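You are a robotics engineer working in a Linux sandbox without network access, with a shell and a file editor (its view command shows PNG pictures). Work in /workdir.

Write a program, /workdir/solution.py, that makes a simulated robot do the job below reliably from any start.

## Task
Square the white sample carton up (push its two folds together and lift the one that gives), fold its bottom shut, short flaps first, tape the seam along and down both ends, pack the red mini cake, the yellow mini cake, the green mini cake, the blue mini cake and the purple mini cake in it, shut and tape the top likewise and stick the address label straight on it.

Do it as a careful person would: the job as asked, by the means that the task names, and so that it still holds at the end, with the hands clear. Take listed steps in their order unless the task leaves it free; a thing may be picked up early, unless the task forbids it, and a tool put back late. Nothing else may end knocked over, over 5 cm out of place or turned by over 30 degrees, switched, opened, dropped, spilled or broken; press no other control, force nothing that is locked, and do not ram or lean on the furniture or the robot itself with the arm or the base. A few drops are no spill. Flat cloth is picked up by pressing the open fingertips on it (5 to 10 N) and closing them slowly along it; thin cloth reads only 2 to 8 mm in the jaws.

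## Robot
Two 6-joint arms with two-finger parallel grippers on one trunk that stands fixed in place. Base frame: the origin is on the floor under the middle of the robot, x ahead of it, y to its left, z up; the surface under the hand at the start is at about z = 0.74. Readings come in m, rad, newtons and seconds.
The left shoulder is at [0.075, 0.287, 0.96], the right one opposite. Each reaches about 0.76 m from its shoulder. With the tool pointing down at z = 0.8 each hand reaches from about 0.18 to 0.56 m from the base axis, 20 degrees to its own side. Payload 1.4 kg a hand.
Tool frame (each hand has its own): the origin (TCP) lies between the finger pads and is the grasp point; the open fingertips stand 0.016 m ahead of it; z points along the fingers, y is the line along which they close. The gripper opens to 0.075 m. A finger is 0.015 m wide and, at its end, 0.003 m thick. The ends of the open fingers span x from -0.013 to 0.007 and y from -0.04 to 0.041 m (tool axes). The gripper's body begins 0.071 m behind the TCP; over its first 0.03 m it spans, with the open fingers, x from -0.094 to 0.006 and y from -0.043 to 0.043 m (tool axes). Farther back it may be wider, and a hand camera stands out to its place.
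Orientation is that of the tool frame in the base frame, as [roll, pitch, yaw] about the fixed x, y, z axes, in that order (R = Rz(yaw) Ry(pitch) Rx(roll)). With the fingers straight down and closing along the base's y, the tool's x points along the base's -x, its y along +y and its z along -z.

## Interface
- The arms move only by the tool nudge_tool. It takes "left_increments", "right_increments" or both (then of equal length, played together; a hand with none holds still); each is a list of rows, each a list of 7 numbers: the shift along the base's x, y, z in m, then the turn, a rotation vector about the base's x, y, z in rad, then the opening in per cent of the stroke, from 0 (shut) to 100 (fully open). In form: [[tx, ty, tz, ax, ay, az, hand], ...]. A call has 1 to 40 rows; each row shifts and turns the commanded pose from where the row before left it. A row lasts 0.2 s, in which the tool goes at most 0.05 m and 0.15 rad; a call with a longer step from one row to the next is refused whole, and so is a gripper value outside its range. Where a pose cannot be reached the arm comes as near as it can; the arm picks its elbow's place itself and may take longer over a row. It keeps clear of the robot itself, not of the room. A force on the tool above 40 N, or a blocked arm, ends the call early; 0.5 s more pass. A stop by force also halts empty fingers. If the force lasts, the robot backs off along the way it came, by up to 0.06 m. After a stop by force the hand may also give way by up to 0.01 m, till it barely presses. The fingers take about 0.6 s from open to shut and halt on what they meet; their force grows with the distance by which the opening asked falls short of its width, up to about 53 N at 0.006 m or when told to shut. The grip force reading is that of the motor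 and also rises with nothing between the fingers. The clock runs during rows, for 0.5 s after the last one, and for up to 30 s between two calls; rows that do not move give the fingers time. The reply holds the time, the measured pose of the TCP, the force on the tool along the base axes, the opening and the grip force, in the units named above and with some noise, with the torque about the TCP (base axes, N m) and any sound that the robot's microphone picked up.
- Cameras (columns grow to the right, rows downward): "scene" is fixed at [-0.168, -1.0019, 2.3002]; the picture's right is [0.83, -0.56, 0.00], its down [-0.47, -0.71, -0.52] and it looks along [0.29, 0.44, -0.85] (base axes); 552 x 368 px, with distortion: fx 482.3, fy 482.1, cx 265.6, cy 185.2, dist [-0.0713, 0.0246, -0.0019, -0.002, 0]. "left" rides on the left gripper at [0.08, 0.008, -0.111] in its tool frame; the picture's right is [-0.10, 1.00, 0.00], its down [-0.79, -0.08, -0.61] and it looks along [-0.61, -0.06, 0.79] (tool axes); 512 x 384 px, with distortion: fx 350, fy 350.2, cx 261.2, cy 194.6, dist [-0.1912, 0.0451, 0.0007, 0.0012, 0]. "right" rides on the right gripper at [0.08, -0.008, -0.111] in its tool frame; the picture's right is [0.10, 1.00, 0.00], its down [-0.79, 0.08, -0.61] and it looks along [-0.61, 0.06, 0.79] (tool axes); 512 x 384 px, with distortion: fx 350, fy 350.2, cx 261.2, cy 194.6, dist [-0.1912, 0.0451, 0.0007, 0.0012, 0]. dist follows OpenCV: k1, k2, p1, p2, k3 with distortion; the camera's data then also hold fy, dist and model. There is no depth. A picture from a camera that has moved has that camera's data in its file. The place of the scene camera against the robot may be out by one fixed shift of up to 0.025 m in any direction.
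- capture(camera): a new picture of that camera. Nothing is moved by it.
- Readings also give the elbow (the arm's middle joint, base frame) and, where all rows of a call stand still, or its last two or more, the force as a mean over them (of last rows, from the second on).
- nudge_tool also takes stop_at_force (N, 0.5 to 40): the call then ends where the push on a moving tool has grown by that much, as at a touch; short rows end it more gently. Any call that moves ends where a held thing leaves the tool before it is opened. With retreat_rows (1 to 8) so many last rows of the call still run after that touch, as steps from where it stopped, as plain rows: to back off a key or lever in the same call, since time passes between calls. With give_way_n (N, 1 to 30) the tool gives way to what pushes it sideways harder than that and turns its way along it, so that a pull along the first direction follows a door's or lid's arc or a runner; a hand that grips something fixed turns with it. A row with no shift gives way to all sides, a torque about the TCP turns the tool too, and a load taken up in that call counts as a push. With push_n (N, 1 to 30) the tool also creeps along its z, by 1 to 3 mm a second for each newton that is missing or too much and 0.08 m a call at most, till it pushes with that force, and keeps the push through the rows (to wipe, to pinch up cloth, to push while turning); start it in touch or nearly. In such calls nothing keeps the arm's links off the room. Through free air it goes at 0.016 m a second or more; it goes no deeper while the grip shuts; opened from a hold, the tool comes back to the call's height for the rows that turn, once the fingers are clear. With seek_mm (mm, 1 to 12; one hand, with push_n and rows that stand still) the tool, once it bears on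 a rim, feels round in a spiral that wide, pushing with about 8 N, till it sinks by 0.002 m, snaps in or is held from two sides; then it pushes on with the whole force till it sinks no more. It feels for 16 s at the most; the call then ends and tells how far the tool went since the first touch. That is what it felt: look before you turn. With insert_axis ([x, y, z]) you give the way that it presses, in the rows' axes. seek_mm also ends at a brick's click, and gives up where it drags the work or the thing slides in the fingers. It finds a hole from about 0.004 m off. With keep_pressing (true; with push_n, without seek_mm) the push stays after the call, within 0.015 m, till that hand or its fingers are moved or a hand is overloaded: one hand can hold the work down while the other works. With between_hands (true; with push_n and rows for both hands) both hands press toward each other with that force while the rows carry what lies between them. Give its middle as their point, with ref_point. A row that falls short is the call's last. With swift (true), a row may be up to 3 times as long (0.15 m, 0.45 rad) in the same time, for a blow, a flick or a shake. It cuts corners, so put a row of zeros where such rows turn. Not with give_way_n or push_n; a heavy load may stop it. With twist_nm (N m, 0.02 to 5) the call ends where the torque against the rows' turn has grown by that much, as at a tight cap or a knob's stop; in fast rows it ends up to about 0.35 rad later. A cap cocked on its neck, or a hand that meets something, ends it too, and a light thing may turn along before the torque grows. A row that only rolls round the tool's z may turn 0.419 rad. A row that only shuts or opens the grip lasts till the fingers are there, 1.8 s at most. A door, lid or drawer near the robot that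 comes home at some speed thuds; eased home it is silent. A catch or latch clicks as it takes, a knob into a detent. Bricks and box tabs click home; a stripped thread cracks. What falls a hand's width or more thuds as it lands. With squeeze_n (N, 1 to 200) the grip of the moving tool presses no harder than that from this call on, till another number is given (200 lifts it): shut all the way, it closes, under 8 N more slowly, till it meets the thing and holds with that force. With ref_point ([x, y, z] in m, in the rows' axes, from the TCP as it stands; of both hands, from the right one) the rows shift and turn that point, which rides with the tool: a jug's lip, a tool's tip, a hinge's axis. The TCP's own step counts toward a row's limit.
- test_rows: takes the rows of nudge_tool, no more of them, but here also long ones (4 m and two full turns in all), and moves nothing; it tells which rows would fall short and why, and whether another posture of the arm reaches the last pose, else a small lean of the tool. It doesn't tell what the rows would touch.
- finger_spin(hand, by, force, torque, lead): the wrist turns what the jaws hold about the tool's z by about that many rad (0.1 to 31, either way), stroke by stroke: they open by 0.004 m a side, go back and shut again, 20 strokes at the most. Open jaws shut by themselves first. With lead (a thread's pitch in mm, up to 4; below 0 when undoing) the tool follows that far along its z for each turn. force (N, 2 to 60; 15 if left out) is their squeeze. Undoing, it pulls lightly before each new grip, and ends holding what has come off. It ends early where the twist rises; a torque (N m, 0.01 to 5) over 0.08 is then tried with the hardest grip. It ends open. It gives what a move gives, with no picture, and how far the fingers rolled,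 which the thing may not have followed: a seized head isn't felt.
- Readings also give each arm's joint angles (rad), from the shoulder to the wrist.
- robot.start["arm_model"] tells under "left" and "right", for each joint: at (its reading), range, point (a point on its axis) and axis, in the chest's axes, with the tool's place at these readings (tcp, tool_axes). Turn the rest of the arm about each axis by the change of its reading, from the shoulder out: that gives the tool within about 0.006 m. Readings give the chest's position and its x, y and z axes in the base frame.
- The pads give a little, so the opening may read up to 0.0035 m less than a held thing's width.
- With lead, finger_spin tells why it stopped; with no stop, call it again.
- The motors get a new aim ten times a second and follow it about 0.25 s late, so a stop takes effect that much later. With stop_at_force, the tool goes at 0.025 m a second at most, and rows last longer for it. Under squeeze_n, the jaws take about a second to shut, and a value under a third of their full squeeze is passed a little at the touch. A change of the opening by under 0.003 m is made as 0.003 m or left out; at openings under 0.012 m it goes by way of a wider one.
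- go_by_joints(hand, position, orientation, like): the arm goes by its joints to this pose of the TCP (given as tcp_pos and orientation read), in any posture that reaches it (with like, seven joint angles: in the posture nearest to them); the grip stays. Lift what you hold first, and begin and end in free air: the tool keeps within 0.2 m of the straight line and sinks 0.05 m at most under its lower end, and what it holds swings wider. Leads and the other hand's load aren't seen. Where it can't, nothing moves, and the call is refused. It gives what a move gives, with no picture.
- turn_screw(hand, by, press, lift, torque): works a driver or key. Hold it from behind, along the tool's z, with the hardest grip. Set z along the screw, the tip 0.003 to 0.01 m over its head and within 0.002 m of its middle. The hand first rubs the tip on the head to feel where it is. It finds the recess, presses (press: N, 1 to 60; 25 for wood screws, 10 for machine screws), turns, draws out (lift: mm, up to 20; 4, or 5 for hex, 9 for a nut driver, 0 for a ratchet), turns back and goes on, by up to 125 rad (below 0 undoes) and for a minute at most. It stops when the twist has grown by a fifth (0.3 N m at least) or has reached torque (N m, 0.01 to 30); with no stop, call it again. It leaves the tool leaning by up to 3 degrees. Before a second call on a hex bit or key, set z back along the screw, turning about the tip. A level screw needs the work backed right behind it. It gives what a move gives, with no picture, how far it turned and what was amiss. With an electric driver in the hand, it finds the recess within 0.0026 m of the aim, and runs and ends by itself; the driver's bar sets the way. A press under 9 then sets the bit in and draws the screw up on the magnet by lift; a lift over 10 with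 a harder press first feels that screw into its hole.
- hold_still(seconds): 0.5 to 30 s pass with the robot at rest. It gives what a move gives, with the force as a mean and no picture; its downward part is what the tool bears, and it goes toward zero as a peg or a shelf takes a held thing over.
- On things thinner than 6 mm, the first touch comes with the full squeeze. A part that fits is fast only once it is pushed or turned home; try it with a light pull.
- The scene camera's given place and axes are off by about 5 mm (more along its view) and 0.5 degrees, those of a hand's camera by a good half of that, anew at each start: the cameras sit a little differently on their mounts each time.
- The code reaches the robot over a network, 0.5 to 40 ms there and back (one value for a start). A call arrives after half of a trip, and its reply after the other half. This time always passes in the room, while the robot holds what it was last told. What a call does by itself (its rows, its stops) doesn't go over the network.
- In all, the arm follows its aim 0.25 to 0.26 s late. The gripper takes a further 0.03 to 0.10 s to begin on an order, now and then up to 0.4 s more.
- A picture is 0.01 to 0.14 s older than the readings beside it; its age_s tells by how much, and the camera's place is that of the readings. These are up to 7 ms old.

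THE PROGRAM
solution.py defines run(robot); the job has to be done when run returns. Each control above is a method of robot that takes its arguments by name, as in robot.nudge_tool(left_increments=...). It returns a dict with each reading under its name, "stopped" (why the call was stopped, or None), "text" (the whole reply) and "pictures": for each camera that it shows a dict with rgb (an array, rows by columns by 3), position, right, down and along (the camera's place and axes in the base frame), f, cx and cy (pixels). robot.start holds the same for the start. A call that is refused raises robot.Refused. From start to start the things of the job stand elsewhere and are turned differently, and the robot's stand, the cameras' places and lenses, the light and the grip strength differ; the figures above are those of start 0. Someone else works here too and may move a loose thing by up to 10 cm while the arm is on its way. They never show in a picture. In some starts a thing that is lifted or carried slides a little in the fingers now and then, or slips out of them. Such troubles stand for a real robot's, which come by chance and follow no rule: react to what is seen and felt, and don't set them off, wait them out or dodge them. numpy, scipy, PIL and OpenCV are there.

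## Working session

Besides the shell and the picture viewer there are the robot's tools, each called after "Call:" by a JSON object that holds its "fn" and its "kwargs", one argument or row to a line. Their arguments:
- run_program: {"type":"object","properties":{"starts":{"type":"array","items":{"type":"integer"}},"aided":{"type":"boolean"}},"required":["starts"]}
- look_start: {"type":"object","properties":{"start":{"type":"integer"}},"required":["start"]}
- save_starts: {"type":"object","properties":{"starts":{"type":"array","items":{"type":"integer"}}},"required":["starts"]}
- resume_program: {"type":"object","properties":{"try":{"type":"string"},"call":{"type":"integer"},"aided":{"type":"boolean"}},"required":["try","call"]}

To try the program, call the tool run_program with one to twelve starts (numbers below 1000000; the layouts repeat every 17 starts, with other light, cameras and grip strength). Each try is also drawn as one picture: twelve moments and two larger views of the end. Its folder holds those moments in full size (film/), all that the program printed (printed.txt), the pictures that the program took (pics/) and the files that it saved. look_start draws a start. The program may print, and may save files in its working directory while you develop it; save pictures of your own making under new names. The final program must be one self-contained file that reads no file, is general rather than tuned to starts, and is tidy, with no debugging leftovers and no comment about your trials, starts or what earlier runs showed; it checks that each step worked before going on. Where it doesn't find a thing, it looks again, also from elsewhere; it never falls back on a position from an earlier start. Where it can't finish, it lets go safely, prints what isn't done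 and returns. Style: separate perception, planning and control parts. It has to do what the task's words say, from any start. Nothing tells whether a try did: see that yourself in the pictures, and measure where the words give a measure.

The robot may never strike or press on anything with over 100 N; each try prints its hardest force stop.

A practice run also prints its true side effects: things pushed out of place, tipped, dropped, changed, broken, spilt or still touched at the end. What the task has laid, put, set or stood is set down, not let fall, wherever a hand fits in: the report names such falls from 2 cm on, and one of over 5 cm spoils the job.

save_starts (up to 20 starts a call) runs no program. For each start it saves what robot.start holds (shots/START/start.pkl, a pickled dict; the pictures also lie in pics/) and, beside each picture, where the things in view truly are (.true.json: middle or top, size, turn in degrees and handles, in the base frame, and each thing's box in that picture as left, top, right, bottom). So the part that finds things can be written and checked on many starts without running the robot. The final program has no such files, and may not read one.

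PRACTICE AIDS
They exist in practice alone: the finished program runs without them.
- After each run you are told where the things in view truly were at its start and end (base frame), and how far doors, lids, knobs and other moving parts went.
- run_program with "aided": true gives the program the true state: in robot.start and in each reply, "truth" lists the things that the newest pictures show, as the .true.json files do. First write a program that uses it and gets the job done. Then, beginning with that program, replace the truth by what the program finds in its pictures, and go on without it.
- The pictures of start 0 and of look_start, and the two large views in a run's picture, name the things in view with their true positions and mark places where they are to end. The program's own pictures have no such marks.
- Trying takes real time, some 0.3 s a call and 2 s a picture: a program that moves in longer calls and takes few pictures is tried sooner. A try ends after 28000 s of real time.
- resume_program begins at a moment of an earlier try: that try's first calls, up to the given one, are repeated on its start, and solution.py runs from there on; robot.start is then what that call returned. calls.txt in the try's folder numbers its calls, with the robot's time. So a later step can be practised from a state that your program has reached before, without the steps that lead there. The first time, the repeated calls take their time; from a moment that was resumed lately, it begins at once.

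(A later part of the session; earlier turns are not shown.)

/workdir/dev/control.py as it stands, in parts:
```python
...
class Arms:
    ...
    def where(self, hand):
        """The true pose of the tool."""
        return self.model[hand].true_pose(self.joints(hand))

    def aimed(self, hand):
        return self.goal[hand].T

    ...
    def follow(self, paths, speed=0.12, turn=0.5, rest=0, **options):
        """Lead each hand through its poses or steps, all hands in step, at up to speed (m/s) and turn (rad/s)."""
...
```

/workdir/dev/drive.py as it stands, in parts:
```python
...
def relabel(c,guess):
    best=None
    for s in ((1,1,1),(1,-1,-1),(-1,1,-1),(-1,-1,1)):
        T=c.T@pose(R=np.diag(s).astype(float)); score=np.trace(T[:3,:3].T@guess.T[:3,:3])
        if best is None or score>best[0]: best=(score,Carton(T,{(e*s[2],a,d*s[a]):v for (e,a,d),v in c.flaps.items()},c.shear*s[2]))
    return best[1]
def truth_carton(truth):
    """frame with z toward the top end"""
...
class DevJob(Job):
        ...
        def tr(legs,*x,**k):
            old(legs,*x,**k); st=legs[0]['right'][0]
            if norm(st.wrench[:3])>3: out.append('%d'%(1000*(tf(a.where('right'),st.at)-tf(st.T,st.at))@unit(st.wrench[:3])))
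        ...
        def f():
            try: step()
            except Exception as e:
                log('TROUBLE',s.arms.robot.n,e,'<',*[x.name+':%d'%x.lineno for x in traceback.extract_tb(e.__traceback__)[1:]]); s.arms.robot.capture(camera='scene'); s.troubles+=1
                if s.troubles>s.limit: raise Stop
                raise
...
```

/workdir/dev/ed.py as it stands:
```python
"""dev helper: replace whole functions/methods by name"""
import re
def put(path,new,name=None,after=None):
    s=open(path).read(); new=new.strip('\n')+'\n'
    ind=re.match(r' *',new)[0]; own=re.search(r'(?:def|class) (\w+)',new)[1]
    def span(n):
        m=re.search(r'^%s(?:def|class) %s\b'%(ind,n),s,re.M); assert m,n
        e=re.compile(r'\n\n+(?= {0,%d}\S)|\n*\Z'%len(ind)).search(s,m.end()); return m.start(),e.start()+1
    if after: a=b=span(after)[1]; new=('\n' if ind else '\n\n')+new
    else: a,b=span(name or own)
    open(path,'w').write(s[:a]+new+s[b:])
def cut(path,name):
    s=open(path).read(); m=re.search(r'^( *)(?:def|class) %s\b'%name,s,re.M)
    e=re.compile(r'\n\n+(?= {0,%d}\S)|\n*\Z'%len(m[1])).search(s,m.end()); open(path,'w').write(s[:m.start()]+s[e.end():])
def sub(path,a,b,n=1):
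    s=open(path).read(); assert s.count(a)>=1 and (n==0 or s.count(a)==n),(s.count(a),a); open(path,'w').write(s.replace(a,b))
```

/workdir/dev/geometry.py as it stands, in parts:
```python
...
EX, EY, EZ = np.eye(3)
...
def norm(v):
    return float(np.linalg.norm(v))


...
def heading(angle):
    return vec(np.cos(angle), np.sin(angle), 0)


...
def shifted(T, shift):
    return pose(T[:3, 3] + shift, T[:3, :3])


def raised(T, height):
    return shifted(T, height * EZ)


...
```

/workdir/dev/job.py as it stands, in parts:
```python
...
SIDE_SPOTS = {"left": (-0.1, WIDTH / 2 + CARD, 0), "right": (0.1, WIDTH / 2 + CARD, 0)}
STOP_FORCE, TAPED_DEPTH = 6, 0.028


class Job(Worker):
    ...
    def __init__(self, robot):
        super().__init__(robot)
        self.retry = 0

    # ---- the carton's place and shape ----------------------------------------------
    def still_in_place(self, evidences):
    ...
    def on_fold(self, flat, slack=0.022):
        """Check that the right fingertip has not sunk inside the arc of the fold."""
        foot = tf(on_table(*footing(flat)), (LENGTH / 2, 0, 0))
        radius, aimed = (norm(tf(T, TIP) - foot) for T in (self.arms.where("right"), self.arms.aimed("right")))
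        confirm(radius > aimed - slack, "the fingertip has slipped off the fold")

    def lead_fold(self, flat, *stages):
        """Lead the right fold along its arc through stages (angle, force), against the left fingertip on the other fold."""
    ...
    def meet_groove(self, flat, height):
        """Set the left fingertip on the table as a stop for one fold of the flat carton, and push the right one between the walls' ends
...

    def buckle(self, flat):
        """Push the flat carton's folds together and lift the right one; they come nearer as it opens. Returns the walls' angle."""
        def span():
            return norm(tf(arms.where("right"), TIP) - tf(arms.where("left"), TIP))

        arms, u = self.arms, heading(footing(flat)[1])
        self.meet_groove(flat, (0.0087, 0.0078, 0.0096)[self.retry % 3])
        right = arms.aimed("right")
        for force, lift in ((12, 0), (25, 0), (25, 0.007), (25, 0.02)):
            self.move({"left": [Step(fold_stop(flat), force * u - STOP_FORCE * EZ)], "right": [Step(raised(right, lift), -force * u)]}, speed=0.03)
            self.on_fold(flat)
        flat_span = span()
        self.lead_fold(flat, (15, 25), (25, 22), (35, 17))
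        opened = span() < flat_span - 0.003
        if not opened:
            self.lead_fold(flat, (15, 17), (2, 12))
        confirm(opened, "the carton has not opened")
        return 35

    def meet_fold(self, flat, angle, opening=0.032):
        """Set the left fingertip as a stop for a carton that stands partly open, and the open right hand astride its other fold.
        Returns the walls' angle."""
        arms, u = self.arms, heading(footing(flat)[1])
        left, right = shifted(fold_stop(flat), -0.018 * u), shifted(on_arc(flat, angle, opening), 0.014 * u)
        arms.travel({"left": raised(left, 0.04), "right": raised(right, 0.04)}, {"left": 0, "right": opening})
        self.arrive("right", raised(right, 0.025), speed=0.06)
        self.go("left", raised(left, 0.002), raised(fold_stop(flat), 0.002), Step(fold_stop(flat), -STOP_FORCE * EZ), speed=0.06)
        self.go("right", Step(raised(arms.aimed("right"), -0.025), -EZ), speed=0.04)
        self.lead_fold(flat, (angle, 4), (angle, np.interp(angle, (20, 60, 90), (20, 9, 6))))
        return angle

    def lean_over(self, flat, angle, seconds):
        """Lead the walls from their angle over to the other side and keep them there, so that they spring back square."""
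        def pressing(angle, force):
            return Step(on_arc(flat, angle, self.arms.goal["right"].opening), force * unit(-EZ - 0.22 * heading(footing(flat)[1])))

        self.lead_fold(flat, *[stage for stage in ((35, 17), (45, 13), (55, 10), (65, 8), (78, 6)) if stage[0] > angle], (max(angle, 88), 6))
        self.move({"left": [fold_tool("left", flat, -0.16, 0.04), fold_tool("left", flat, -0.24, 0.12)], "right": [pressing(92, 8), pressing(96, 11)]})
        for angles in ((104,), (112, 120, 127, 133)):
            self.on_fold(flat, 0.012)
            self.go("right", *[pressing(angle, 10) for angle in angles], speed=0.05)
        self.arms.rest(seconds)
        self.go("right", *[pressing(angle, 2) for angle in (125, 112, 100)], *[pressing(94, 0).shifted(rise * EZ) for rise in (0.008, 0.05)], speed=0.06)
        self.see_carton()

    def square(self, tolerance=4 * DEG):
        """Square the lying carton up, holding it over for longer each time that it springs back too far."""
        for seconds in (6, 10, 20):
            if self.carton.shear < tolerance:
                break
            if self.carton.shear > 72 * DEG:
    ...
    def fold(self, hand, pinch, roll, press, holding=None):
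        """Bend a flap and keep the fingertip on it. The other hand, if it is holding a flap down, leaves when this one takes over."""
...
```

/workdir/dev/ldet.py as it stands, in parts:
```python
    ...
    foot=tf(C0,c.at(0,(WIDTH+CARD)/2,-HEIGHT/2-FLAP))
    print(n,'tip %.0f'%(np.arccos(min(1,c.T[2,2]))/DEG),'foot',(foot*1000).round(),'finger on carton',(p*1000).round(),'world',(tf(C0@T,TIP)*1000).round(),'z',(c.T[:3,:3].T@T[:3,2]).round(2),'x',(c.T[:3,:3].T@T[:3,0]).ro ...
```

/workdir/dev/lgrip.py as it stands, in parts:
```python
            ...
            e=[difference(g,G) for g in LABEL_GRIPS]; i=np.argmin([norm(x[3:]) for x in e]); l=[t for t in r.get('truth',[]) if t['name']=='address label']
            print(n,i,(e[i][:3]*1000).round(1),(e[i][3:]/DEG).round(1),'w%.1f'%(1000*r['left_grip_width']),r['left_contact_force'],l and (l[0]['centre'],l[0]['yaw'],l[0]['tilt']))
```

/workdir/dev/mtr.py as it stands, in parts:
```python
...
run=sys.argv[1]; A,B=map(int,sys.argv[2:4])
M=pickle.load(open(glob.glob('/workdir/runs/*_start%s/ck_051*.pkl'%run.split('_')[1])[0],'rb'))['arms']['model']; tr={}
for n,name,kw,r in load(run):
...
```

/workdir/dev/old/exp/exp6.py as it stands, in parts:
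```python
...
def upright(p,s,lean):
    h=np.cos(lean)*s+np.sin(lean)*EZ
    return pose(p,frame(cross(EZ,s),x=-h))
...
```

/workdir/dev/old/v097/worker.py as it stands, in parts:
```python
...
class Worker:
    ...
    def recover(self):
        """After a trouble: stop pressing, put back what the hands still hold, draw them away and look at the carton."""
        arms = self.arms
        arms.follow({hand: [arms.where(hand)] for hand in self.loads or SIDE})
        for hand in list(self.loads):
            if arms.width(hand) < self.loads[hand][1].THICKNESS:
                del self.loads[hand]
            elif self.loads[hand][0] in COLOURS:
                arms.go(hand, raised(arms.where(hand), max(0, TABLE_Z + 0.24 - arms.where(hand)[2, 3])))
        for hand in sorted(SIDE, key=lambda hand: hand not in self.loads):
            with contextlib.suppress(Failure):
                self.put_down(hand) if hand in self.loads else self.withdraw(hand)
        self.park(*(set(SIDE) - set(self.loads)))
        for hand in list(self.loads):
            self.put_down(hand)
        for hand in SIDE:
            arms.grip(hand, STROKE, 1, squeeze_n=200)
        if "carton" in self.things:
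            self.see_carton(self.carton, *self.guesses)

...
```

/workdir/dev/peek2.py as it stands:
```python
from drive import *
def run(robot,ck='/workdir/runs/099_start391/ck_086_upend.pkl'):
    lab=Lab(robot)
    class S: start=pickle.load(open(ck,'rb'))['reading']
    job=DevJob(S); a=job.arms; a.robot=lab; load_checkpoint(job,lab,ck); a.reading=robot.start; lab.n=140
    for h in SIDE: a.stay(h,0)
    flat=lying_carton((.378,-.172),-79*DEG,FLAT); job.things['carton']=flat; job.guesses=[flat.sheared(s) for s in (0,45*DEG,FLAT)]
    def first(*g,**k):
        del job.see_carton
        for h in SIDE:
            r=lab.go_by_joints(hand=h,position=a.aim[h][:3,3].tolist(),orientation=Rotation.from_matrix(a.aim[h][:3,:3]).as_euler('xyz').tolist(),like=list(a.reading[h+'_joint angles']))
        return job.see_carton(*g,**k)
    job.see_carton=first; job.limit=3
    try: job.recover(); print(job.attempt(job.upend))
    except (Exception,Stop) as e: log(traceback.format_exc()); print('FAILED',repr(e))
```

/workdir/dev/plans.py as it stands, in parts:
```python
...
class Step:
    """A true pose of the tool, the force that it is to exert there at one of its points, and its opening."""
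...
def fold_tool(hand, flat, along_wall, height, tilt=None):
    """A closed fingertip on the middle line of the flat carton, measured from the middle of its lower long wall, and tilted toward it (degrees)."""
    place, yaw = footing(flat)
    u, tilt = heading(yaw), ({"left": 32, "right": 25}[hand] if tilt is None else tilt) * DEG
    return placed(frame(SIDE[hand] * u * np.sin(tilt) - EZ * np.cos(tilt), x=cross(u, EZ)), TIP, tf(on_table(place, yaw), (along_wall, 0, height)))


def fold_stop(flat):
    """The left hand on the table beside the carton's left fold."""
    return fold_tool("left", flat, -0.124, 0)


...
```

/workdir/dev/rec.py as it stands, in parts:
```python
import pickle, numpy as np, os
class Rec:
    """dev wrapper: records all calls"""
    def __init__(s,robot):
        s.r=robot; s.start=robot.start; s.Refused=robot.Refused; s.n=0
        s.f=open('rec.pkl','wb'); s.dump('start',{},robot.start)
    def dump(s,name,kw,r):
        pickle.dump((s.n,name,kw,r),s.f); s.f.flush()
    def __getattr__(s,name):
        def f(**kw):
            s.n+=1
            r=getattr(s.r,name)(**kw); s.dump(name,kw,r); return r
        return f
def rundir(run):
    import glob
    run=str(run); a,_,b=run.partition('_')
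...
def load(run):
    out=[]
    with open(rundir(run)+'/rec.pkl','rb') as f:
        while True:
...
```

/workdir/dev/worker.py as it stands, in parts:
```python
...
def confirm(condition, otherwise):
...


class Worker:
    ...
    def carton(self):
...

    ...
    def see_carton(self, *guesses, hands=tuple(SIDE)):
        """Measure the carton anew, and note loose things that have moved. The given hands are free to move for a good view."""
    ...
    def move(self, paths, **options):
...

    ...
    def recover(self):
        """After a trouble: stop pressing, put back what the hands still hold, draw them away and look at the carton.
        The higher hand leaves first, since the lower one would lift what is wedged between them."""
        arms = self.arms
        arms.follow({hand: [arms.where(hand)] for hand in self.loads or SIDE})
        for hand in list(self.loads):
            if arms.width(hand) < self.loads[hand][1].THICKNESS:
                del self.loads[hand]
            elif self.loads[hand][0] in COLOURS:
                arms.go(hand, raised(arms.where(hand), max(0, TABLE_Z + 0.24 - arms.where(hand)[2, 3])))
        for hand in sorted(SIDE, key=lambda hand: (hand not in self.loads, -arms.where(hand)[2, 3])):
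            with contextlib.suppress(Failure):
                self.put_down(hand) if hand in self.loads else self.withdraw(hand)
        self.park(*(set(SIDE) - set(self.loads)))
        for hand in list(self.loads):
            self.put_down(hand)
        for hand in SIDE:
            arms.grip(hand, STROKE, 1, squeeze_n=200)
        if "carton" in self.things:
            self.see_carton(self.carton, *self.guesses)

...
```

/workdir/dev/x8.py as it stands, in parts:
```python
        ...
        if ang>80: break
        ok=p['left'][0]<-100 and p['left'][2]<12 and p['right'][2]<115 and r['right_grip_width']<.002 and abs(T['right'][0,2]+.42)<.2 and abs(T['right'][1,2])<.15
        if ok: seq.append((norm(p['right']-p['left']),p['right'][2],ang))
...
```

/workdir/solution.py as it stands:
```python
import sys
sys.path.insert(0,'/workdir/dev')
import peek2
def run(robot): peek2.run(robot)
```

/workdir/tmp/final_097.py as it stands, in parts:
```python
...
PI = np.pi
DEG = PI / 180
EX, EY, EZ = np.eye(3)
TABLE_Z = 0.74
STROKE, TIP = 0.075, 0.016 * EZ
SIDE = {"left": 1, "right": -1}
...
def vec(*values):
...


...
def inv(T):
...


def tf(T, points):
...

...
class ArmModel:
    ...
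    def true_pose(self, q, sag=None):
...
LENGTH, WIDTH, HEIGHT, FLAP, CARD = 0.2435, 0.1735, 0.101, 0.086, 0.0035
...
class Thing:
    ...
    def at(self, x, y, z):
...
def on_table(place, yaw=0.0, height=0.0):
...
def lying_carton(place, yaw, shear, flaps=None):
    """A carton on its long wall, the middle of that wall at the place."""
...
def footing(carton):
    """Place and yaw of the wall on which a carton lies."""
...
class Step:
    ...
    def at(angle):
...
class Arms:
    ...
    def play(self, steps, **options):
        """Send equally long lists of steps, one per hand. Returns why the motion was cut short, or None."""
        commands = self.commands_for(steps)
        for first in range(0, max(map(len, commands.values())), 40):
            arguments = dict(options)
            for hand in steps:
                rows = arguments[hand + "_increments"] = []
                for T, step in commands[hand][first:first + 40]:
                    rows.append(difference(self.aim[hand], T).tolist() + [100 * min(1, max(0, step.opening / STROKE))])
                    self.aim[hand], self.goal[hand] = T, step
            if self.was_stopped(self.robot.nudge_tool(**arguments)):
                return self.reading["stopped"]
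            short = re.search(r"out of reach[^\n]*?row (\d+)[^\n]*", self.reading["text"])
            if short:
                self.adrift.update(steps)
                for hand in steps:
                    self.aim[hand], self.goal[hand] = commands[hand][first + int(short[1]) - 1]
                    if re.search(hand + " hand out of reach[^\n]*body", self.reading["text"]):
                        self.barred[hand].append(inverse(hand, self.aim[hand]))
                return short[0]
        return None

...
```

Call:
{"fn": "resume_program", "kwargs": {
  "try": "098_start391",
  "call": 140,
  "aided": true
}}

```text
start 391: the program ran to its end; ended at 691 s after 269 calls; force stops 0; side effects: so carton right is still touched; so carton left is still touched; picture: runs/103_start391/film.png
truly, at the start (base frame, m): white sample carton middle [0.352, -0.234, 0.742], turned -110.0 degrees; mini cake middle [0.302, 0.277, 0.76], turned -38.0 degrees; white sample carton inside top [0.311, -0.218, 0.828], turned -110.0 degrees; mini cake middle [0.262, 0.041, 0.76], turned -45.0 degrees; mini cake middle [0.376, -0.052, 0.76], turned 84.0 degrees; mini cake middle [0.437, 0.163, 0.76], turned -39.0 degrees; mini cake middle [0.333, 0.132, 0.76], turned -127.0 degrees; address label middle [0.555, -0.042, 0.815], turned -113.0 degrees; white sample carton left wall middle [0.365, -0.201, 0.749], turned to 2.0 degrees (shut 90.0, open 0.0); white sample carton left bottom flap middle [0.28, -0.17, 0.749], turned to 0.0 degrees (shut 90.0, open 0.0); white sample carton front bottom flap middle [0.264, -0.201, 0.742], turned to 0.0 degrees (shut 90.0, open 0.0); white sample carton left top flap middle [0.449, -0.232, 0.749], turned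 to 0.0 degrees (shut 90.0, open 0.0); white sample carton front top flap middle [0.44, -0.267, 0.742], turned to 0.0 degrees (shut 90.0, open 0.0); white sample carton back wall middle [0.293, -0.393, 0.752], turned to 178.0 degrees (shut 90.0, open 0.0); white sample carton back bottom flap middle [0.205, -0.36, 0.752], turned to 0.0 degrees (shut 90.0, open 0.0); label feeder middle [0.579, -0.052, 0.777], turned -113.0 degrees
truly, at the end (base frame, m): white sample carton middle [0.347, -0.032, 0.821], turned -82.0 degrees; white sample carton inside top [0.31, -0.063, 0.906], turned -82.0 degrees; white sample carton right wall middle [0.375, -0.203, 0.852], turned to 64.9 degrees (shut 90.0, open 0.0); white sample carton left wall middle [0.342, 0.027, 0.922], turned to 64.9 degrees (shut 90.0, open 0.0); white sample carton left bottom flap middle [0.253, 0.014, 0.926], turned to -0.4 degrees (shut 90.0, open 0.0); white sample carton right bottom flap middle [0.286, -0.217, 0.856], turned to 0.4 degrees (shut 90.0, open 0.0); white sample carton left top flap middle [0.43, 0.043, 0.919], turned to -3.3 degrees (shut 90.0, open 0.0); white sample carton back wall middle [0.37, -0.144, 0.952], turned to 115.1 degrees (shut 90.0, open 0.0); white sample carton back bottom flap middle [0.278, -0.158, 0.956], turned to -0.4 degrees (shut 90.0, open 0.0); white sample carton front bottom flap middle [0.254, -0.047, 0.826], turned to 0.6 degrees (shut 90.0, open 0.0); white sample carton back top flap middle [0.463, -0.13, 0.95], turned to -2.9 degrees (shut 90.0, open 0.0); white sample carton front top flap middle [0.439, -0.019, 0.819], turned to 3.7 degrees (shut 90.0, open 0.0); label feeder middle [0.579, -0.052, 0.777], turned -113.0 degrees; leaflet middle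 [0.708, -0.451, 0.873], turned -95.0 degrees; red tape gun middle [0.399, -0.654, 0.769], turned 3.0 degrees
truly, parts that move: white sample carton left wall turns from 90 (shut) to 0 (open) degrees: 2 at the start, 2 to 83.3 on the way, 64.9 at the end; white sample carton left bottom flap turns from 90 (shut) to 0 (open) degrees: 0 at the start, -9.8 to 0.1 on the way, -0.4 at the end; white sample carton front bottom flap turns from 90 (shut) to 0 (open) degrees: 0 at the start, 0 to 10.5 on the way, 0.6 at the end; white sample carton left top flap turns from 90 (shut) to 0 (open) degrees: 0 at the start, -12.4 to 0.4 on the way, -3.3 at the end; white sample carton front top flap turns from 90 (shut) to 0 (open) degrees: 0 at the start, 0 to 13.1 on the way, 3.7 at the end; white sample carton back wall turns from 90 (shut) to 0 (open) degrees: 178 at the start, 96.7 to 178 on the way, 115.1 at the end; white sample carton back bottom flap turns from 90 (shut) to 0 (open) degrees: 0 at the start, -9 to 0.1 on the way, -0.4 at the end; white sample carton right wall turns from 90 (shut) to 0 (open) degrees: 52 at the start, 2 to 83.3 on the way, 64.9 at the end
Trouble: the fingertip has slipped off the fold.
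Trouble: the fingertip has slipped off the fold.
Trouble: the fingertip has slipped off the fold.
FAILED Stop()
```

```bash
cd /workdir/dev; cp ../tmp/final_097.py ../solution.py; grep -v "THING\|LIFT" ../runs/103_start391/log.txt | sed 's/z\[[^]]*\]//; s/LRNF.*off/off/; s/ fl .*//' | cut -c1-170; cat > x11.py <<'E'
"""x11.py RUN_S [first last]: both tips against the true folds"""
from drive import *
from rec import load, rundir
run=sys.argv[1]; a,b=map(int,sys.argv[2:4]) if sys.argv[2:] else (0,9999)
M=pickle.load(open(sorted(glob.glob('/workdir/runs/*_start%s/ck_051*.pkl'%run.split('_')[1]))[-1],'rb'))['arms']['model']; tr={}; F=None
for n,name,kw,r in load(run):
    now={t['name'].replace('white sample ','').replace('carton ',''):t for t in r.get('truth',[])}; tr.update(now)
    if name!='nudge_tool' or not a<=n<=b: continue
    T={h:M[h].true_pose(np.delete(r[h+'_joint angles'],2)) for h in SIDE}
    if not (r['left_grip_width']<.003 and tf(T['left'],TIP)[2]<TABLE_Z+.13 and T['left'][1,2]<-.35 and tf(T['right'],TIP)[2]<TABLE_Z+.2): F=None; continue
    try: c,e=truth_carton({**{k:t for k,t in tr.items() if 'wall' in k and not any('t wall' in f for f in now)},**now})
    except Exception: continue
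    c=relabel(c,lying_carton((0,0),-PI/2,0))
    if F is None: F=inv(on_table(*footing(c))); print('--')
    s=vec(np.sin(c.shear),np.cos(c.shear),0)*WIDTH/2; fl,fr=c.at(*(-s-EX*LENGTH/2)),c.at(*(s+EX*LENGTH/2)); f=lambda p:'%4.0f %3.0f %3.0f'%tuple(tf(F,p)*1000)
    print(n,'L',f(tf(T['left'],TIP)),'fold',f(fl),'| R',f(tf(T['right'],TIP)),'fold',f(fr),'a %.0f'%(90-c.shear/DEG),'w %.0f'%(1000*r['right_grip_width']),'F',(F[:3,:3]@r['right_contact_force']).round())
E
./py x11.py 103_391
```

```text
RECOVER 140
SEE 164 first at [ 0.452 -0.187  0.765] yaw -174.1  shear 74.7 off 58 71 -95.1 like 0.96 ERR 66 3 -88.9 z-34 sh4.3
SEE 181 drag at [ 0.359 -0.275  0.745] yaw -25.8  shear 88.0 off -16 -40 54.2 like 0.96 ERR 1 4 0.2 z-2 sh0.0
SEE 189 drag at [ 0.37  -0.232  0.745] yaw -81.5  shear 88.0 off -5 3 -1.5 like 1.00 ERR 3 2 1.0 z-3 sh0.0
SEE 209 make_room at [ 0.37  -0.231  0.745] yaw -81.9  shear 88.0 off -0 1 -0.4 like 1.00 ERR 3 3 0.6 z-3 sh0.0
TROUBLE 221 the fingertip has slipped off the fold < upend:195 square:159 buckle:115 lead_fold:83 on_fold:73 confirm:21
RECOVER 222
SEE 244 recover at [ 0.5   -0.135  0.763] yaw -166.3  shear 76.0 off 130 96 -84.4 like 0.95 ERR 107 28 -73.6 z-40 sh7.5
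SEE 275 drag at [ 0.266 -0.172  0.757] yaw -100.4  shear 80.0 off -159 24 14.1 like 0.85 ERR 5 -1 -0.1 z-3 sh0.5
SEE 287 drag at [ 0.318 -0.245  0.747] yaw -104.4  shear 86.7 off -57 -9 -24.4 like 0.99 ERR 2 1 -0.0 z-0 sh-1.3
SEE 295 drag at [ 0.37  -0.228  0.745] yaw -81.1  shear 88.0 off -5 7 -1.1 like 0.99 ERR 4 3 1.0 z-2 sh0.0
SEE 299 make_room at [ 0.368 -0.229  0.745] yaw -81.9  shear 88.0 off -2 -1 -0.8 like 0.99 ERR 1 2 0.2 z-3 sh0.0
TROUBLE 310 the fingertip has slipped off the fold < upend:195 square:159 buckle:115 lead_fold:83 on_fold:73 confirm:21
RECOVER 311
SEE 329 recover at [ 0.417 -0.198  0.785] yaw -90.7  shear 60.0 off 49 32 -8.8 like 0.94 ERR 11 -30 -5.6 z-18 sh-9.7
TROUBLE 337 the fingertip has slipped off the fold < upend:195 square:159 lean_over:142 on_fold:73 confirm:21
RECOVER 338
SEE 357 recover at [ 0.401 -0.035  0.761] yaw -83.4  shear 77.3 off -16 163 7.3 like 1.00 ERR 8 0 -0.4 z-33 sh-7.3
SEE 383 drag at [ 0.374 -0.217  0.747] yaw -76.9  shear 86.7 off -1 18 3.1 like 0.99 ERR 4 4 0.2 z-0 sh-1.3
SEE 391 drag at [ 0.379 -0.244  0.747] yaw -80.8  shear 86.7 off 4 -9 -0.8 like 1.00 ERR 4 2 0.2 z-0 sh-1.3
SEE 395 make_room at [ 0.378 -0.243  0.747] yaw -80.8  shear 86.7 off -1 1 -0.0 like 0.99 ERR 3 3 0.2 z-0 sh-1.3
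TROUBLE 408 the fingertip has slipped off the fold < upend:195 square:159 lean_over:142 on_fold:73 confirm:21
Traceback (most recent call last):
  File "/workdir/dev/drive.py", line 110, in f
    try: step()
         ~~~~^^
  File "/workdir/dev/job.py", line 195, in upend
    self.square()
    ~~~~~~~~~~~^^
  File "/workdir/dev/job.py", line 159, in square
    self.lean_over(flat, self.buckle(flat) if angle < 12 else self.meet_fold(flat, angle), seconds)
    ~~~~~~~~~~~~~~^^^^^^^^^^^^^^^^^^^^^^^^^^^^^^^^^^^^^^^^^^^^^^^^^^^^^^^^^^^^^^^^^^^^^^^^^^^^^^^^^
  File "/workdir/dev/job.py", line 142, in lean_over
    self.on_fold(flat, 0.012)
    ~~~~~~~~~~~~^^^^^^^^^^^^^
  File "/workdir/dev/job.py", line 73, in on_fold
    confirm(radius > aimed - slack, "the fingertip has slipped off the fold")
    ~~~~~~~^^^^^^^^^^^^^^^^^^^^^^^^^^^^^^^^^^^^^^^^^^^^^^^^^^^^^^^^^^^^^^^^^^
  File "/workdir/dev/worker.py", line 21, in confirm
    raise Failure(otherwise)
geometry.Failure: the fingertip has slipped off the fold

During handling of the above exception, another exception occurred:

Traceback (most recent call last):
  File "/workdir/dev/peek2.py", line 14, in run
    try: job.recover(); print(job.attempt(job.upend))
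                              ~~~~~~~~~~~^^^^^^^^^^^
  File "/workdir/dev/drive.py", line 115, in attempt
    return super().attempt(f,tries)
           ~~~~~~~~~~~~~~~^^^^^^^^^
  File "/workdir/dev/job.py", line 506, in attempt
    step()
    ~~~~^^
  File "/workdir/dev/drive.py", line 113, in f
    if s.troubles>s.limit: raise Stop
                           ^^^^^^^^^^
drive.Stop

--
141 L -119   1   2 fold -118  -1   5 | R  221   7  96 fold  234   1 154 a 48 w 0 F [-0. -0. -2.]
142 L -119   1   2 fold -118  -1   5 | R  221   7  96 fold  234   1 154 a 48 w 0 F [ 1.  2. -1.]
143 L -120   0   1 fold -119  -2   5 | R  224   8  98 fold  220   2 165 a 52 w 35 F [ 2.  2. -1.]
144 L -122  -1  -0 fold -120  -3   3 | R  224   8  98 fold  220   2 165 a 51 w 35 F [ 1.  2. -1.]
--
166 L   85 175  79 fold -123   4  76 | R   86  -5  73 fold  289  -4  27 a 13 w 0 F [-0. -1.  2.]
167 L   89 178  47 fold -125   5  63 | R   84  -3  41 fold  288  -2  13 a 2 w 0 F [ 0. -2. 15.]
--
182 L  -65   4  50 fold -122  -0   5 | R  193   2  51 fold  295   0  11 a 2 w 0 F [-4.  0.  1.]
183 L  -67   7   8 fold -122   0   5 | R  197   2  10 fold  295  -0  11 a 2 w 0 F [-1. -0.  6.]
--
210 L -122   3  55 fold -122   0   5 | R  311   4  52 fold  295  -0  11 a 2 w 0 F [-3. -3.  1.]
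211 L -123   3  14 fold -122   0   5 | R  313   7  14 fold  295  -0  11 a 2 w 0 F [ 1. -0.  1.]
212 L -127   1  11 fold -122   0   5 | R  308   4   7 fold  295  -0  11 a 2 w 0 F [-6. -7.  1.]
213 L -127   1  10 fold -122   0   5 | R  309   5   7 fold  295  -0  11 a 2 w 0 F [-3. -4.  1.]
214 L -126   1  -1 fold -122   0   5 | R  311   8  -3 fold  295  -0  11 a 2 w 0 F [-2. -2.  5.]
215 L -127   1  -2 fold -126  -0   4 | R  285   2   2 fold  291   1  12 a 2 w 0 F [ 6.  4. -2.]
216 L -127   1  -2 fold -126   0   4 | R  284   4   6 fold  290   0  17 a 4 w 0 F [ 8.  6. -2.]
217 L -124   1   0 fold -127   0   4 | R  280   6   7 fold  290   1  17 a 4 w 0 F [ 9. -3.  0.]
218 L -121   1   2 fold -127   0   4 | R  276   5  11 fold  290   0  21 a 6 w 0 F [26.  3. -1.]
219 L -121   1   2 fold -127   0   4 | R  277   7  14 fold  289   1  24 a 6 w 0 F [23.  1. -1.]
220 L -121   1   2 fold -127   0   4 | R  275   8  31 fold  286   1  41 a 12 w 0 F [24.  1.  2.]
221 L  -88  12  17 fold  -88  11  20 | R  194  -6 111 fold  214  -8 171 a 73 w 0 F [2. 1. 1.]
223 L  -93  11  13 fold  -93  10  16 | R  197  -5 109 fold  219  -7 174 a 67 w 0 F [1. 1. 1.]
224 L  -93  11  13 fold  -93  10  16 | R  199  -4 108 fold  220  -7 173 a 67 w 0 F [ 2.  2. -0.]
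225 L  -94  11  12 fold  -93  10  16 | R  202  -5 108 fold  209  -8 184 a 69 w 35 F [ 1. -0.  0.]
226 L -101   8   7 fold  -99   7  10 | R  202  -5 108 fold  209  -8 184 a 65 w 35 F [-0. -0. -1.]
--
300 L -124   5  54 fold -122   0   5 | R  310   4  51 fold  295  -0   8 a 2 w 0 F [-4. -5.  0.]
301 L -124   4  16 fold -122   0   5 | R  311   6  14 fold  295  -0   8 a 2 w 0 F [2. 2. 0.]
302 L -127   0  10 fold -122   0   5 | R  310   3   9 fold  295  -0   8 a 2 w 0 F [1. 2. 1.]
303 L -127  -3  -2 fold -122   0   5 | R  312   4  -3 fold  295  -0   8 a 2 w 0 F [-2. -3.  5.]
304 L -128  -2  -2 fold -127   0   5 | R  283  -1   1 fold  290  -1  10 a 2 w 0 F [ 5.  4. -1.]
305 L -128  -2  -2 fold -127   1   5 | R  283   3   5 fold  289  -1  12 a 3 w 0 F [ 5.  2. -1.]
306 L -125  -2   0 fold -127   1   5 | R  281   3   6 fold  289  -1  14 a 3 w 0 F [13.  3. -1.]
307 L -121  -2   3 fold -127   1   4 | R  275   4   8 fold  289  -1  15 a 4 w 0 F [25.  2. -1.]
308 L -122  -2   2 fold -128   1   5 | R  276   3  15 fold  288  -1  22 a 6 w 0 F [23. -0. -0.]
309 L -122  -2   2 fold -128   2   5 | R  275   5  29 fold  287  -1  36 a 11 w 0 F [22.  0.  1.]
310 L  -91   9  17 fold  -91  12  20 | R  197  -6 111 fold  216  -5 164 a 72 w 0 F [ 3. -1.  2.]
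312 L  -97   7  11 fold  -96   9  15 | R  199  -6 111 fold  220  -6 172 a 65 w 0 F [ 2. -1.  1.]
313 L  -97   7  12 fold  -96   9  15 | R  200  -6 110 fold  221  -6 172 a 65 w 0 F [ 0. -2.  1.]
314 L  -97   6  12 fold  -96   8  15 | R  202  -6 110 fold  208  -5 183 a 68 w 35 F [-0. -2. -0.]
315 L -102   3   7 fold -101   7  11 | R  202  -6 110 fold  208  -5 183 a 65 w 35 F [-0. -3. -1.]
--
330 L  -94   8  55 fold -122   1  48 | R  309  10 125 fold  295  -1  53 a 2 w 32 F [-4. -7. -1.]
331 L  -94   8  55 fold -122   1  48 | R  311  13 114 fold  295  -1  53 a 2 w 32 F [2. 3. 1.]
332 L  -94   8  55 fold -122   1  48 | R  309  10 107 fold  295  -1  53 a 2 w 32 F [-0.  2.  2.]
333 L  -88   9  39 fold -119   6  30 | R  309  10 107 fold  289 -18 114 a 2 w 32 F [ 1. -0.  0.]
334 L  -88   9  39 fold -119   7  29 | R  309  12  81 fold  288 -19 115 a 3 w 32 F [1. 1. 2.]
335 L  -61   3  46 fold -116   5  29 | R  289  12  81 fold  291 -19 114 a 2 w 31 F [15. -3.  1.]
336 L  -92   1  40 fold -142  -5  11 | R  231  51 168 fold  229  19 200 a 2 w 30 F [24.  8.  8.]
337 L -201   8 111 fold -240 -27  14 | R  144  19 144 fold  139  -9 178 a 16 w 32 F [ 1. -2.  0.]
339 L -201   7 111 fold -240 -27  14 | R  146  19 143 fold  139  -9 177 a 16 w 32 F [ 0. -0. -1.]
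340 L -201   7 111 fold -240 -27  14 | R  147  19 143 fold  139  -9 177 a 16 w 32 F [-0. -2. -1.]
341 L -201   7 111 fold -251 -30  16 | R  149  19 143 fold  134  -9 165 a 16 w 42 F [ 0. -1. -1.]
342 L -201   7 111 fold -253 -37  46 | R  162  18 187 fold  161  10  61 a 5 w 42 F [-1. -2. -2.]
343 L -201   7 111 fold -253 -37  46 | R  162  18 187 fold  161  10  61 a 5 w 42 F [-0.  0. -1.]
--
396 L -125   5  54 fold -122   0   4 | R  310   6  51 fold  295  -0  10 a 2 w 0 F [-2. -3.  1.]
397 L -126   5  14 fold -122   0   4 | R  311   7  13 fold  295  -0  10 a 2 w 0 F [-2. -1.  2.]
398 L -126   4  10 fold -122   0   4 | R  310   5   8 fold  295  -0  10 a 2 w 0 F [-1.  1.  1.]
399 L -125   2  -1 fold -122   0   4 | R  313   6  -3 fold  295  -0  10 a 2 w 0 F [-2. -2.  4.]
400 L -128   2  -3 fold -126   1   4 | R  285  -0   1 fold  291  -0  11 a 2 w 0 F [ 9.  6. -2.]
401 L -128   2  -3 fold -126   1   4 | R  285   4   6 fold  291  -0  16 a 4 w 0 F [ 7.  4. -1.]
402 L -124   2   1 fold -126   1   4 | R  282   5   9 fold  290  -0  19 a 5 w 0 F [ 9. -3.  0.]
403 L -120   3   3 fold -126   2   5 | R  279  10   5 fold  291   3  13 a 3 w 0 F [18. -3.  2.]
404 L -120   3   3 fold -126   2   4 | R  279  13   6 fold  291   6  14 a 4 w 0 F [23. -0. -1.]
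405 L -120   3   3 fold -126   2   4 | R  278  23  19 fold  289  16  27 a 8 w 0 F [20.  0.  1.]
406 L -110   7   5 fold -112  10   7 | R  232  17 100 fold  245  13 134 a 50 w 0 F [ 4. -2.  1.]
407 L -119   3   0 fold -115   5   4 | R  115   5 165 fold  111   3 223 a 83 w 0 F [4. 5. 1.]
408 L -248   4 115 fold -246   7 116 | R  101  12 147 fold  102   9 177 a 65 w 0 F [2. 3. 1.]
```

```bash
cd /workdir/dev; cat > /tmp/e4.py <<'E'
from ed import *
sub('worker.py','''        for hand in sorted(SIDE, key=lambda hand: (hand not in self.loads, -arms.where(hand)[2, 3])):
''','''        for hand in sorted(SIDE, key=lambda hand: hand not in self.loads):
''')
sub('worker.py','''draw them away and look at the carton.
        The higher hand leaves first, since the lower one would lift what is wedged between them."""
''','''draw them away and look at the carton."""
''')
sub('job.py','''        self.retry = 0
''','''        self.retry = 0
        self.creased = False  # whether the walls' folds have been bent, after which they give more easily
''')
put('job.py','''
    def buckle(self, flat):
        """Push the flat carton's folds together and lift the right one; they come nearer as it opens. Lead the walls upright."""
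        def span():
            return norm(tf(arms.where("right"), TIP) - tf(arms.where("left"), TIP))

        arms, u = self.arms, heading(footing(flat)[1])
        self.meet_groove(flat, (0.0087, 0.0078, 0.0096)[0 if self.creased else self.retry % 3])
        right, stages = arms.aimed("right"), [(angle, max(5, 0.5 * force) if self.creased else force) for angle, force in OPENING]
        for force, lift in ((12, 0), (25, 0), (25, 0.007), (20 if self.creased else 25, 0.02)):
            self.move({"left": [Step(fold_stop(flat), force * u - STOP_FORCE * EZ)], "right": [Step(raised(right, lift), -force * u)]}, speed=0.03)
            self.on_fold(flat)
        flat_span, self.creased = span(), True
        self.lead_fold(flat, *stages[:3])
        self.creased = span() < flat_span - 0.003
        if not self.creased:
            self.lead_fold(flat, (15, 17), (2, 12))
        confirm(self.creased, "the carton has not opened")
        self.lead_fold(flat, *stages[3:])
''')
sub('job.py','''        """Set the left fingertip as a stop for a carton that stands partly open, and the open right hand astride its other fold.
        Returns the walls' angle."""''','''        """Set the left fingertip as a stop for a carton that stands partly open, and the open right hand astride its other fold.
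        Lead the walls upright."""''')
sub('job.py','''(20, 9, 6))))
        return angle
''','''(20, 9, 6))))
        self.lead_fold(flat, *[stage for stage in OPENING if stage[0] > angle])
''')
sub('job.py','''    def lean_over(self, flat, angle, seconds):
        """Lead the walls from their angle over to the other side and keep them there, so that they spring back square."""''','''    def lean_over(self, flat, seconds):
        """Lead the upright walls over to the other side and keep them there, so that they spring back square."""''')
sub('job.py','''        self.lead_fold(flat, *[stage for stage in ((35, 17), (45, 13), (55, 10), (65, 8), (78, 6)) if stage[0] > angle], (max(angle, 88), 6))
''','')
sub('job.py','''for rise in (0.008, 0.05)], speed=0.06)
        self.see_carton()
''','''for rise in (0.008, 0.05)], speed=0.06)

    def leave_folds(self, flat):
        """Part the hands beyond the carton's flat length, so that it springs back on the table and is not lifted between them."""
        u, here = heading(footing(flat)[1]), {hand: self.arms.where(hand) for hand in SIDE}
        beyond = (tf(fold_tool("right", flat, 0.32, 0), TIP) - tf(here["right"], TIP)) @ u
        self.arms.follow({hand: [here[hand], shifted(here[hand], shift * u + 0.01 * EZ)] for hand, shift in zip(SIDE, (-0.025, beyond))}, speed=0.05)
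''')
sub('job.py','''            self.lean_over(flat, self.buckle(flat) if angle < 12 else self.meet_fold(flat, angle), seconds)
''','''            try:
                self.buckle(flat) if angle < 12 else self.meet_fold(flat, angle)
                self.lean_over(flat, seconds)
            except Failure:
                self.leave_folds(flat)
                raise
            self.see_carton()
''')
sub('job.py','''STOP_FORCE, TAPED_DEPTH = 6, 0.028
''','''STOP_FORCE, TAPED_DEPTH = 6, 0.028
OPENING = ((15, 25), (25, 22), (35, 17), (45, 13), (55, 10), (65, 8), (78, 6), (88, 6))  # the walls' angle (degrees) and the push on the folds
''')
sub('peek2.py','try: job.recover();','job.creased=True\n    try: job.leave_folds(flat); job.recover();')
E
./py /tmp/e4.py; grep -n "OPENING\b" *.py | grep -v "_OPENING" ; grep -n "^SIDE " geometry.py
printf "import sys\nsys.path.insert(0,'/workdir/dev')\nimport peek2\ndef run(robot): peek2.run(robot)\n" > ../solution.py; sed -i 's/job.limit=3/job.limit=1/' peek2.py
```

```text
job.py:10:OPENING = ((15, 25), (25, 22), (35, 17), (45, 13), (55, 10), (65, 8), (78, 6), (88, 6))  # the walls' angle (degrees) and the push on the folds
job.py:112:        right, stages = arms.aimed("right"), [(angle, max(5, 0.5 * force) if self.creased else force) for angle, force in OPENING]
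job.py:134:        self.lead_fold(flat, *[stage for stage in OPENING if stage[0] > angle])
21:SIDE = {"left": 1, "right": -1}
```

Call:
{"fn": "resume_program", "kwargs": {
  "try": "098_start391",
  "call": 140,
  "aided": true
}}

```text
start 391: the program ran to its end; ended at 357 s after 76 calls; force stops 0; side effects: none; picture: runs/104_start391/film.png
truly, at the start (base frame, m): white sample carton middle [0.352, -0.234, 0.742], turned -110.0 degrees; mini cake middle [0.302, 0.277, 0.76], turned -38.0 degrees; white sample carton inside top [0.311, -0.218, 0.828], turned -110.0 degrees; mini cake middle [0.262, 0.041, 0.76], turned -45.0 degrees; mini cake middle [0.376, -0.052, 0.76], turned 84.0 degrees; mini cake middle [0.437, 0.163, 0.76], turned -39.0 degrees; mini cake middle [0.333, 0.132, 0.76], turned -127.0 degrees; address label middle [0.555, -0.042, 0.815], turned -113.0 degrees; white sample carton left wall middle [0.365, -0.201, 0.749], turned to 2.0 degrees (shut 90.0, open 0.0); white sample carton left bottom flap middle [0.28, -0.17, 0.749], turned to 0.0 degrees (shut 90.0, open 0.0); white sample carton front bottom flap middle [0.264, -0.201, 0.742], turned to 0.0 degrees (shut 90.0, open 0.0); white sample carton left top flap middle [0.449, -0.232, 0.749], turned to 0.0 degrees (shut 90.0, open 0.0); white sample carton front top flap middle [0.44, -0.267, 0.742], turned to 0.0 degrees (shut 90.0, open 0.0); white sample carton back wall middle [0.293, -0.393, 0.752], turned to 178.0 degrees (shut 90.0, open 0.0); white sample carton back bottom flap middle [0.205, -0.36, 0.752], turned to 0.0 degrees (shut 90.0, open 0.0); label feeder middle [0.579, -0.052, 0.777], turned -113.0 degrees
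truly, at the end (base frame, m): white sample carton middle [0.341, -0.015, 0.77], turned -78.0 degrees; mini cake middle [0.302, 0.277, 0.76], turned -38.0 degrees; white sample carton inside top [0.301, -0.044, 0.854], turned -78.0 degrees; mini cake middle [0.262, 0.041, 0.76], turned -45.0 degrees; mini cake middle [0.245, 0.123, 0.76], turned 114.0 degrees; mini cake middle [0.437, 0.163, 0.76], turned -39.0 degrees; mini cake middle [0.333, 0.132, 0.76], turned -127.0 degrees; address label middle [0.555, -0.042, 0.815], turned -113.0 degrees; white sample carton back bottom flap middle [0.284, -0.2, 0.793], turned to 0.1 degrees (shut 90.0, open 0.0); white sample carton left bottom flap middle [0.246, -0.002, 0.811], turned to 0.1 degrees (shut 90.0, open 0.0); white sample carton back wall middle [0.376, -0.181, 0.793], turned to 160.0 degrees (shut 90.0, open 0.0); white sample carton left wall middle [0.334, 0.016, 0.811], turned to 20.0 degrees (shut 90.0, open 0.0); white sample carton right bottom flap middle [0.294, -0.231, 0.751], turned to -0.1 degrees (shut 90.0, open 0.0); white sample carton front bottom flap middle [0.249, -0.034, 0.77], turned to 0.1 degrees (shut 90.0, open 0.0); white sample carton right wall middle [0.382, -0.213, 0.751], turned to 20.0 degrees (shut 90.0, open 0.0); white sample carton left top flap middle [0.422, 0.035, 0.811], turned to 0.1 degrees (shut 90.0, open 0.0)
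truly, parts that move: white sample carton left wall turns from 90 (shut) to 0 (open) degrees: 2 at the start, 2 to 92.3 on the way, 20 at the end; white sample carton left bottom flap turns from 90 (shut) to 0 (open) degrees: 0 at the start, 0 to 0.1 on the way, 0.1 at the end; white sample carton front bottom flap turns from 90 (shut) to 0 (open) degrees: 0 at the start, 0 to 0.5 on the way, 0.1 at the end; white sample carton left top flap turns from 90 (shut) to 0 (open) degrees: 0 at the start, 0 to 0.1 on the way, 0.1 at the end; white sample carton front top flap turns from 90 (shut) to 0 (open) degrees: 0 at the start, 0 to 0.4 on the way, 0.2 at the end; white sample carton back wall turns from 90 (shut) to 0 (open) degrees: 178 at the start, 87.7 to 178 on the way, 160 at the end; white sample carton back bottom flap turns from 90 (shut) to 0 (open) degrees: 0 at the start, 0 to 0.1 on the way, 0.1 at the end; white sample carton right wall turns from 90 (shut) to 0 (open) degrees: 52 at the start, 15 to 52 on the way, 20 at the end
Trouble: the fingertip has slipped off the fold.
FAILED Stop()
```

```bash
cd /workdir/dev; cat > lg2.sh <<'E'
#!/bin/bash
awk '/^Traceback/{exit} {print}' /workdir/runs/$1_start$2/log.txt | grep -v "THING\|LIFT" | sed 's/z\[[^]]*\]//; s/LRNF.*off/off/; s/ fl .*//' | cut -c1-170
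E
chmod +x lg2.sh; ./lg2.sh 104 391; ./py x11.py 104_391; echo; ./py x11.py 99_391 93 106;  ./py x11.py 95_341 100 200
```

```text
RECOVER 141
SEE 157 first at [ 0.386 -0.239  0.765] yaw -78.2  shear 74.7 off -9 18 0.8 like 0.99 ERR 3 3 0.5 z-2 sh-0.3
SEE 165 drag at [ 0.385 -0.24   0.747] yaw -78.5  shear 86.7 off 10 -5 1.5 like 1.00 ERR 3 4 0.7 z-0 sh-1.3
SEE 175 drag at [ 0.382 -0.238  0.747] yaw -79.2  shear 86.7 off 7 -3 0.8 like 1.00 ERR 4 3 0.3 z-0 sh-1.3
SEE 179 make_room at [ 0.383 -0.238  0.745] yaw -79.2  shear 88.0 off 1 -0 -0.0 like 1.00 ERR 5 3 0.3 z-2 sh0.0
TROUBLE 193 the fingertip has slipped off the fold < upend:207 square:167 lean_over:143 on_fold:75 confirm:21
RECOVER 194
SEE 212 recover at [ 0.363 -0.102  0.774] yaw -78.5  shear 68.0 off -20 136 0.8 like 0.94 ERR 5 -4 -0.2 z-7 sh-2.0
TROUBLE 215 the yellow cake is gone from its place < upend:207 square:162 clear:287 see:114 still_there:70 still_there:106 confirm:21
--
141 L -141   3   8 fold -122   0   5 | R  335  10 112 fold  289  -0  48 a 15 w 0 F [2. 2. 0.]
142 L -141   4   8 fold -122   0   5 | R  334  10 113 fold  289  -0  48 a 15 w 0 F [3. 3. 0.]
143 L -141   4   8 fold -122   0   5 | R  334  10 113 fold  289  -0  48 a 15 w 0 F [ 2.  1. -0.]
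--
180 L -124   5  56 fold -122   0   5 | R  311   5  51 fold  295  -0   9 a 2 w 0 F [ -8. -11.   0.]
181 L -123   6  17 fold -122   0   5 | R  313   6  14 fold  295  -0   9 a 2 w 0 F [0. 0. 2.]
182 L -126   5   9 fold -122   0   4 | R  310   7   8 fold  295  -0  10 a 2 w 0 F [ 3.  4. -0.]
183 L -125   4  -2 fold -122  -0   4 | R  313   9  -3 fold  295   1  10 a 2 w 0 F [-0. -1.  5.]
184 L -126   4  -2 fold -125  -1   5 | R  286   4   2 fold  292   1  11 a 2 w 0 F [10.  5. -2.]
185 L -126   4  -2 fold -125  -0   4 | R  285   5   6 fold  291   2  19 a 5 w 0 F [ 9.  7. -1.]
186 L -123   4   1 fold -125   0   4 | R  282   6   8 fold  291   1  21 a 6 w 0 F [11. -0.  0.]
187 L -119   5   3 fold -125   1   5 | R  279  17   6 fold  291  12  18 a 5 w 0 F [22. -1.  2.]
188 L -119   5   3 fold -125   1   4 | R  279  21   5 fold  292  15  18 a 4 w 0 F [20. -1.  0.]
189 L -121   5   1 fold -125   1   4 | R  280  21  18 fold  290  15  31 a 9 w 0 F [14. -2.  1.]
190 L -123   5  -1 fold -125   1   4 | R  254  11  92 fold  259   8 105 a 36 w 0 F [7. 3. 0.]
191 L -124   5  -0 fold -121   1   4 | R  113   6 165 fold  112   5 182 a 92 w 0 F [4. 8. 0.]
192 L -246   7 113 fold -244   3 115 | R   98  13 145 fold   99  12 164 a 69 w 0 F [ 2.  3. -0.]
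193 L -269   9 120 fold -262   2  59 | R  316  14 157 fold  147  11  24 a 20 w 0 F [-7. -8. -2.]
195 L -267   8 120 fold -262   2  60 | R  317  15 157 fold  147  11  22 a 20 w 0 F [1. 0. 1.]
196 L -267   8 119 fold -262   2  60 | R  317  15 157 fold  147  11  22 a 20 w 0 F [ 1. -0.  0.]

--
93 L -123  -0  -2 fold -122  -0   6 | R  290   3   6 fold  295   0   8 a 2 w 0 F [ 8.  6. -3.]
94 L -119  -0   0 fold -122   1   6 | R  287   5   8 fold  295  -0   9 a 2 w 0 F [17.  5. -2.]
95 L -116   2   2 fold -122   1   6 | R  283   7   7 fold  295   1   8 a 2 w 0 F [22. -1. -0.]
96 L -116   2   2 fold -122   1   6 | R  284   8   8 fold  295   3   9 a 2 w 0 F [22.  1. -2.]
97 L -116   2   2 fold -122   1   5 | R  283  17  21 fold  294  11  21 a 6 w 0 F [20. -2.  0.]
98 L -116   3   1 fold -120   3   4 | R  262  17  92 fold  271  12  95 a 32 w 0 F [14.  1.  5.]
99 L -118   3  -0 fold -116   3   4 | R  113   5 171 fold  117   5 175 a 94 w 0 F [3. 3. 3.]
100 L -234   4 115 fold -116   4   2 | R   97   6 168 fold   98   4 173 a 100 w 0 F [ 0.  1. 10.]
101 L -234   4 115 fold -115   3   2 | R   70   6 162 fold   71   5 166 a 109 w 0 F [-0.  0.  7.]
102 L -237   4 113 fold -115   7   2 | R    3   7 123 fold    6   6 126 a 135 w 0 F [ 3. -2.  8.]
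--
170 L -145   4  42 fold -122   0   6 | R  259   1 142 fold  265  -0 100 a 35 w 32 F [-0. -4.  1.]
171 L -145   4  43 fold -122   0   6 | R  259   5 129 fold  265  -0 100 a 35 w 32 F [ 2. -0.  3.]
172 L -145   4  43 fold -122   0   6 | R  258   2 123 fold  265  -0 100 a 35 w 32 F [ 1. -0.  2.]
173 L -130   3  -1 fold -122   0   6 | R  258   2 123 fold  265  -0 100 a 35 w 32 F [0. 1. 1.]
174 L -130   3  -1 fold -122   0   6 | R  258   4  97 fold  265  -0 100 a 35 w 32 F [1. 0. 2.]
175 L -118   2   1 fold -125   0   4 | R  218   2 116 fold  244  -0 122 a 44 w 33 F [12.  1.  7.]
176 L -120   4   0 fold -121   0   5 | R  100   0 170 fold  115  -0 175 a 93 w 32 F [ 3. -4.  0.]
177 L -240   2 111 fold -121  -0   2 | R   87   1 167 fold  100   0 174 a 98 w 32 F [ 1. -3.  8.]
178 L -240   2 111 fold -121  -0   1 | R   62   0 161 fold   72  -0 168 a 107 w 32 F [ 2. -5.  5.]
179 L -240   2 111 fold -113  -0   2 | R    5  -0 119 fold    7  -0 126 a 135 w 32 F [ 5. -6.  6.]
--
187 L -142   7  43 fold -122  -0   2 | R  154   3 198 fold  157   0 172 a 78 w 32 F [-1.  2.  2.]
188 L -142   7  43 fold -122  -0   2 | R  154   3 193 fold  157   0 172 a 78 w 32 F [ 1. -3.  0.]
189 L -128   4  -2 fold -122  -0   2 | R  154   3 193 fold  157   0 172 a 78 w 32 F [ 0. -4. -1.]
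190 L -128   4  -2 fold -122  -0   2 | R  154   4 167 fold  157   0 172 a 78 w 32 F [-1. -0.  1.]
191 L -115   3   0 fold -115  -0   2 | R  121   3 169 fold  137  -0 175 a 87 w 32 F [ 1. -2.  1.]
192 L -115   2  -0 fold -114  -1   2 | R  101   1 169 fold  115  -1 175 a 95 w 32 F [ 2. -6. -1.]
193 L -237  -1 111 fold -114  -1   2 | R   87   1 165 fold   99  -1 173 a 100 w 33 F [ 1. -5.  6.]
194 L -238  -1 111 fold -113  -1   2 | R   63   2 158 fold   70  -1 165 a 110 w 32 F [-1. -5.  4.]
195 L -238  -1 111 fold -104  -1   2 | R   13  -0 119 fold   15  -1 125 a 135 w 32 F [ 6. -6.  7.]
```

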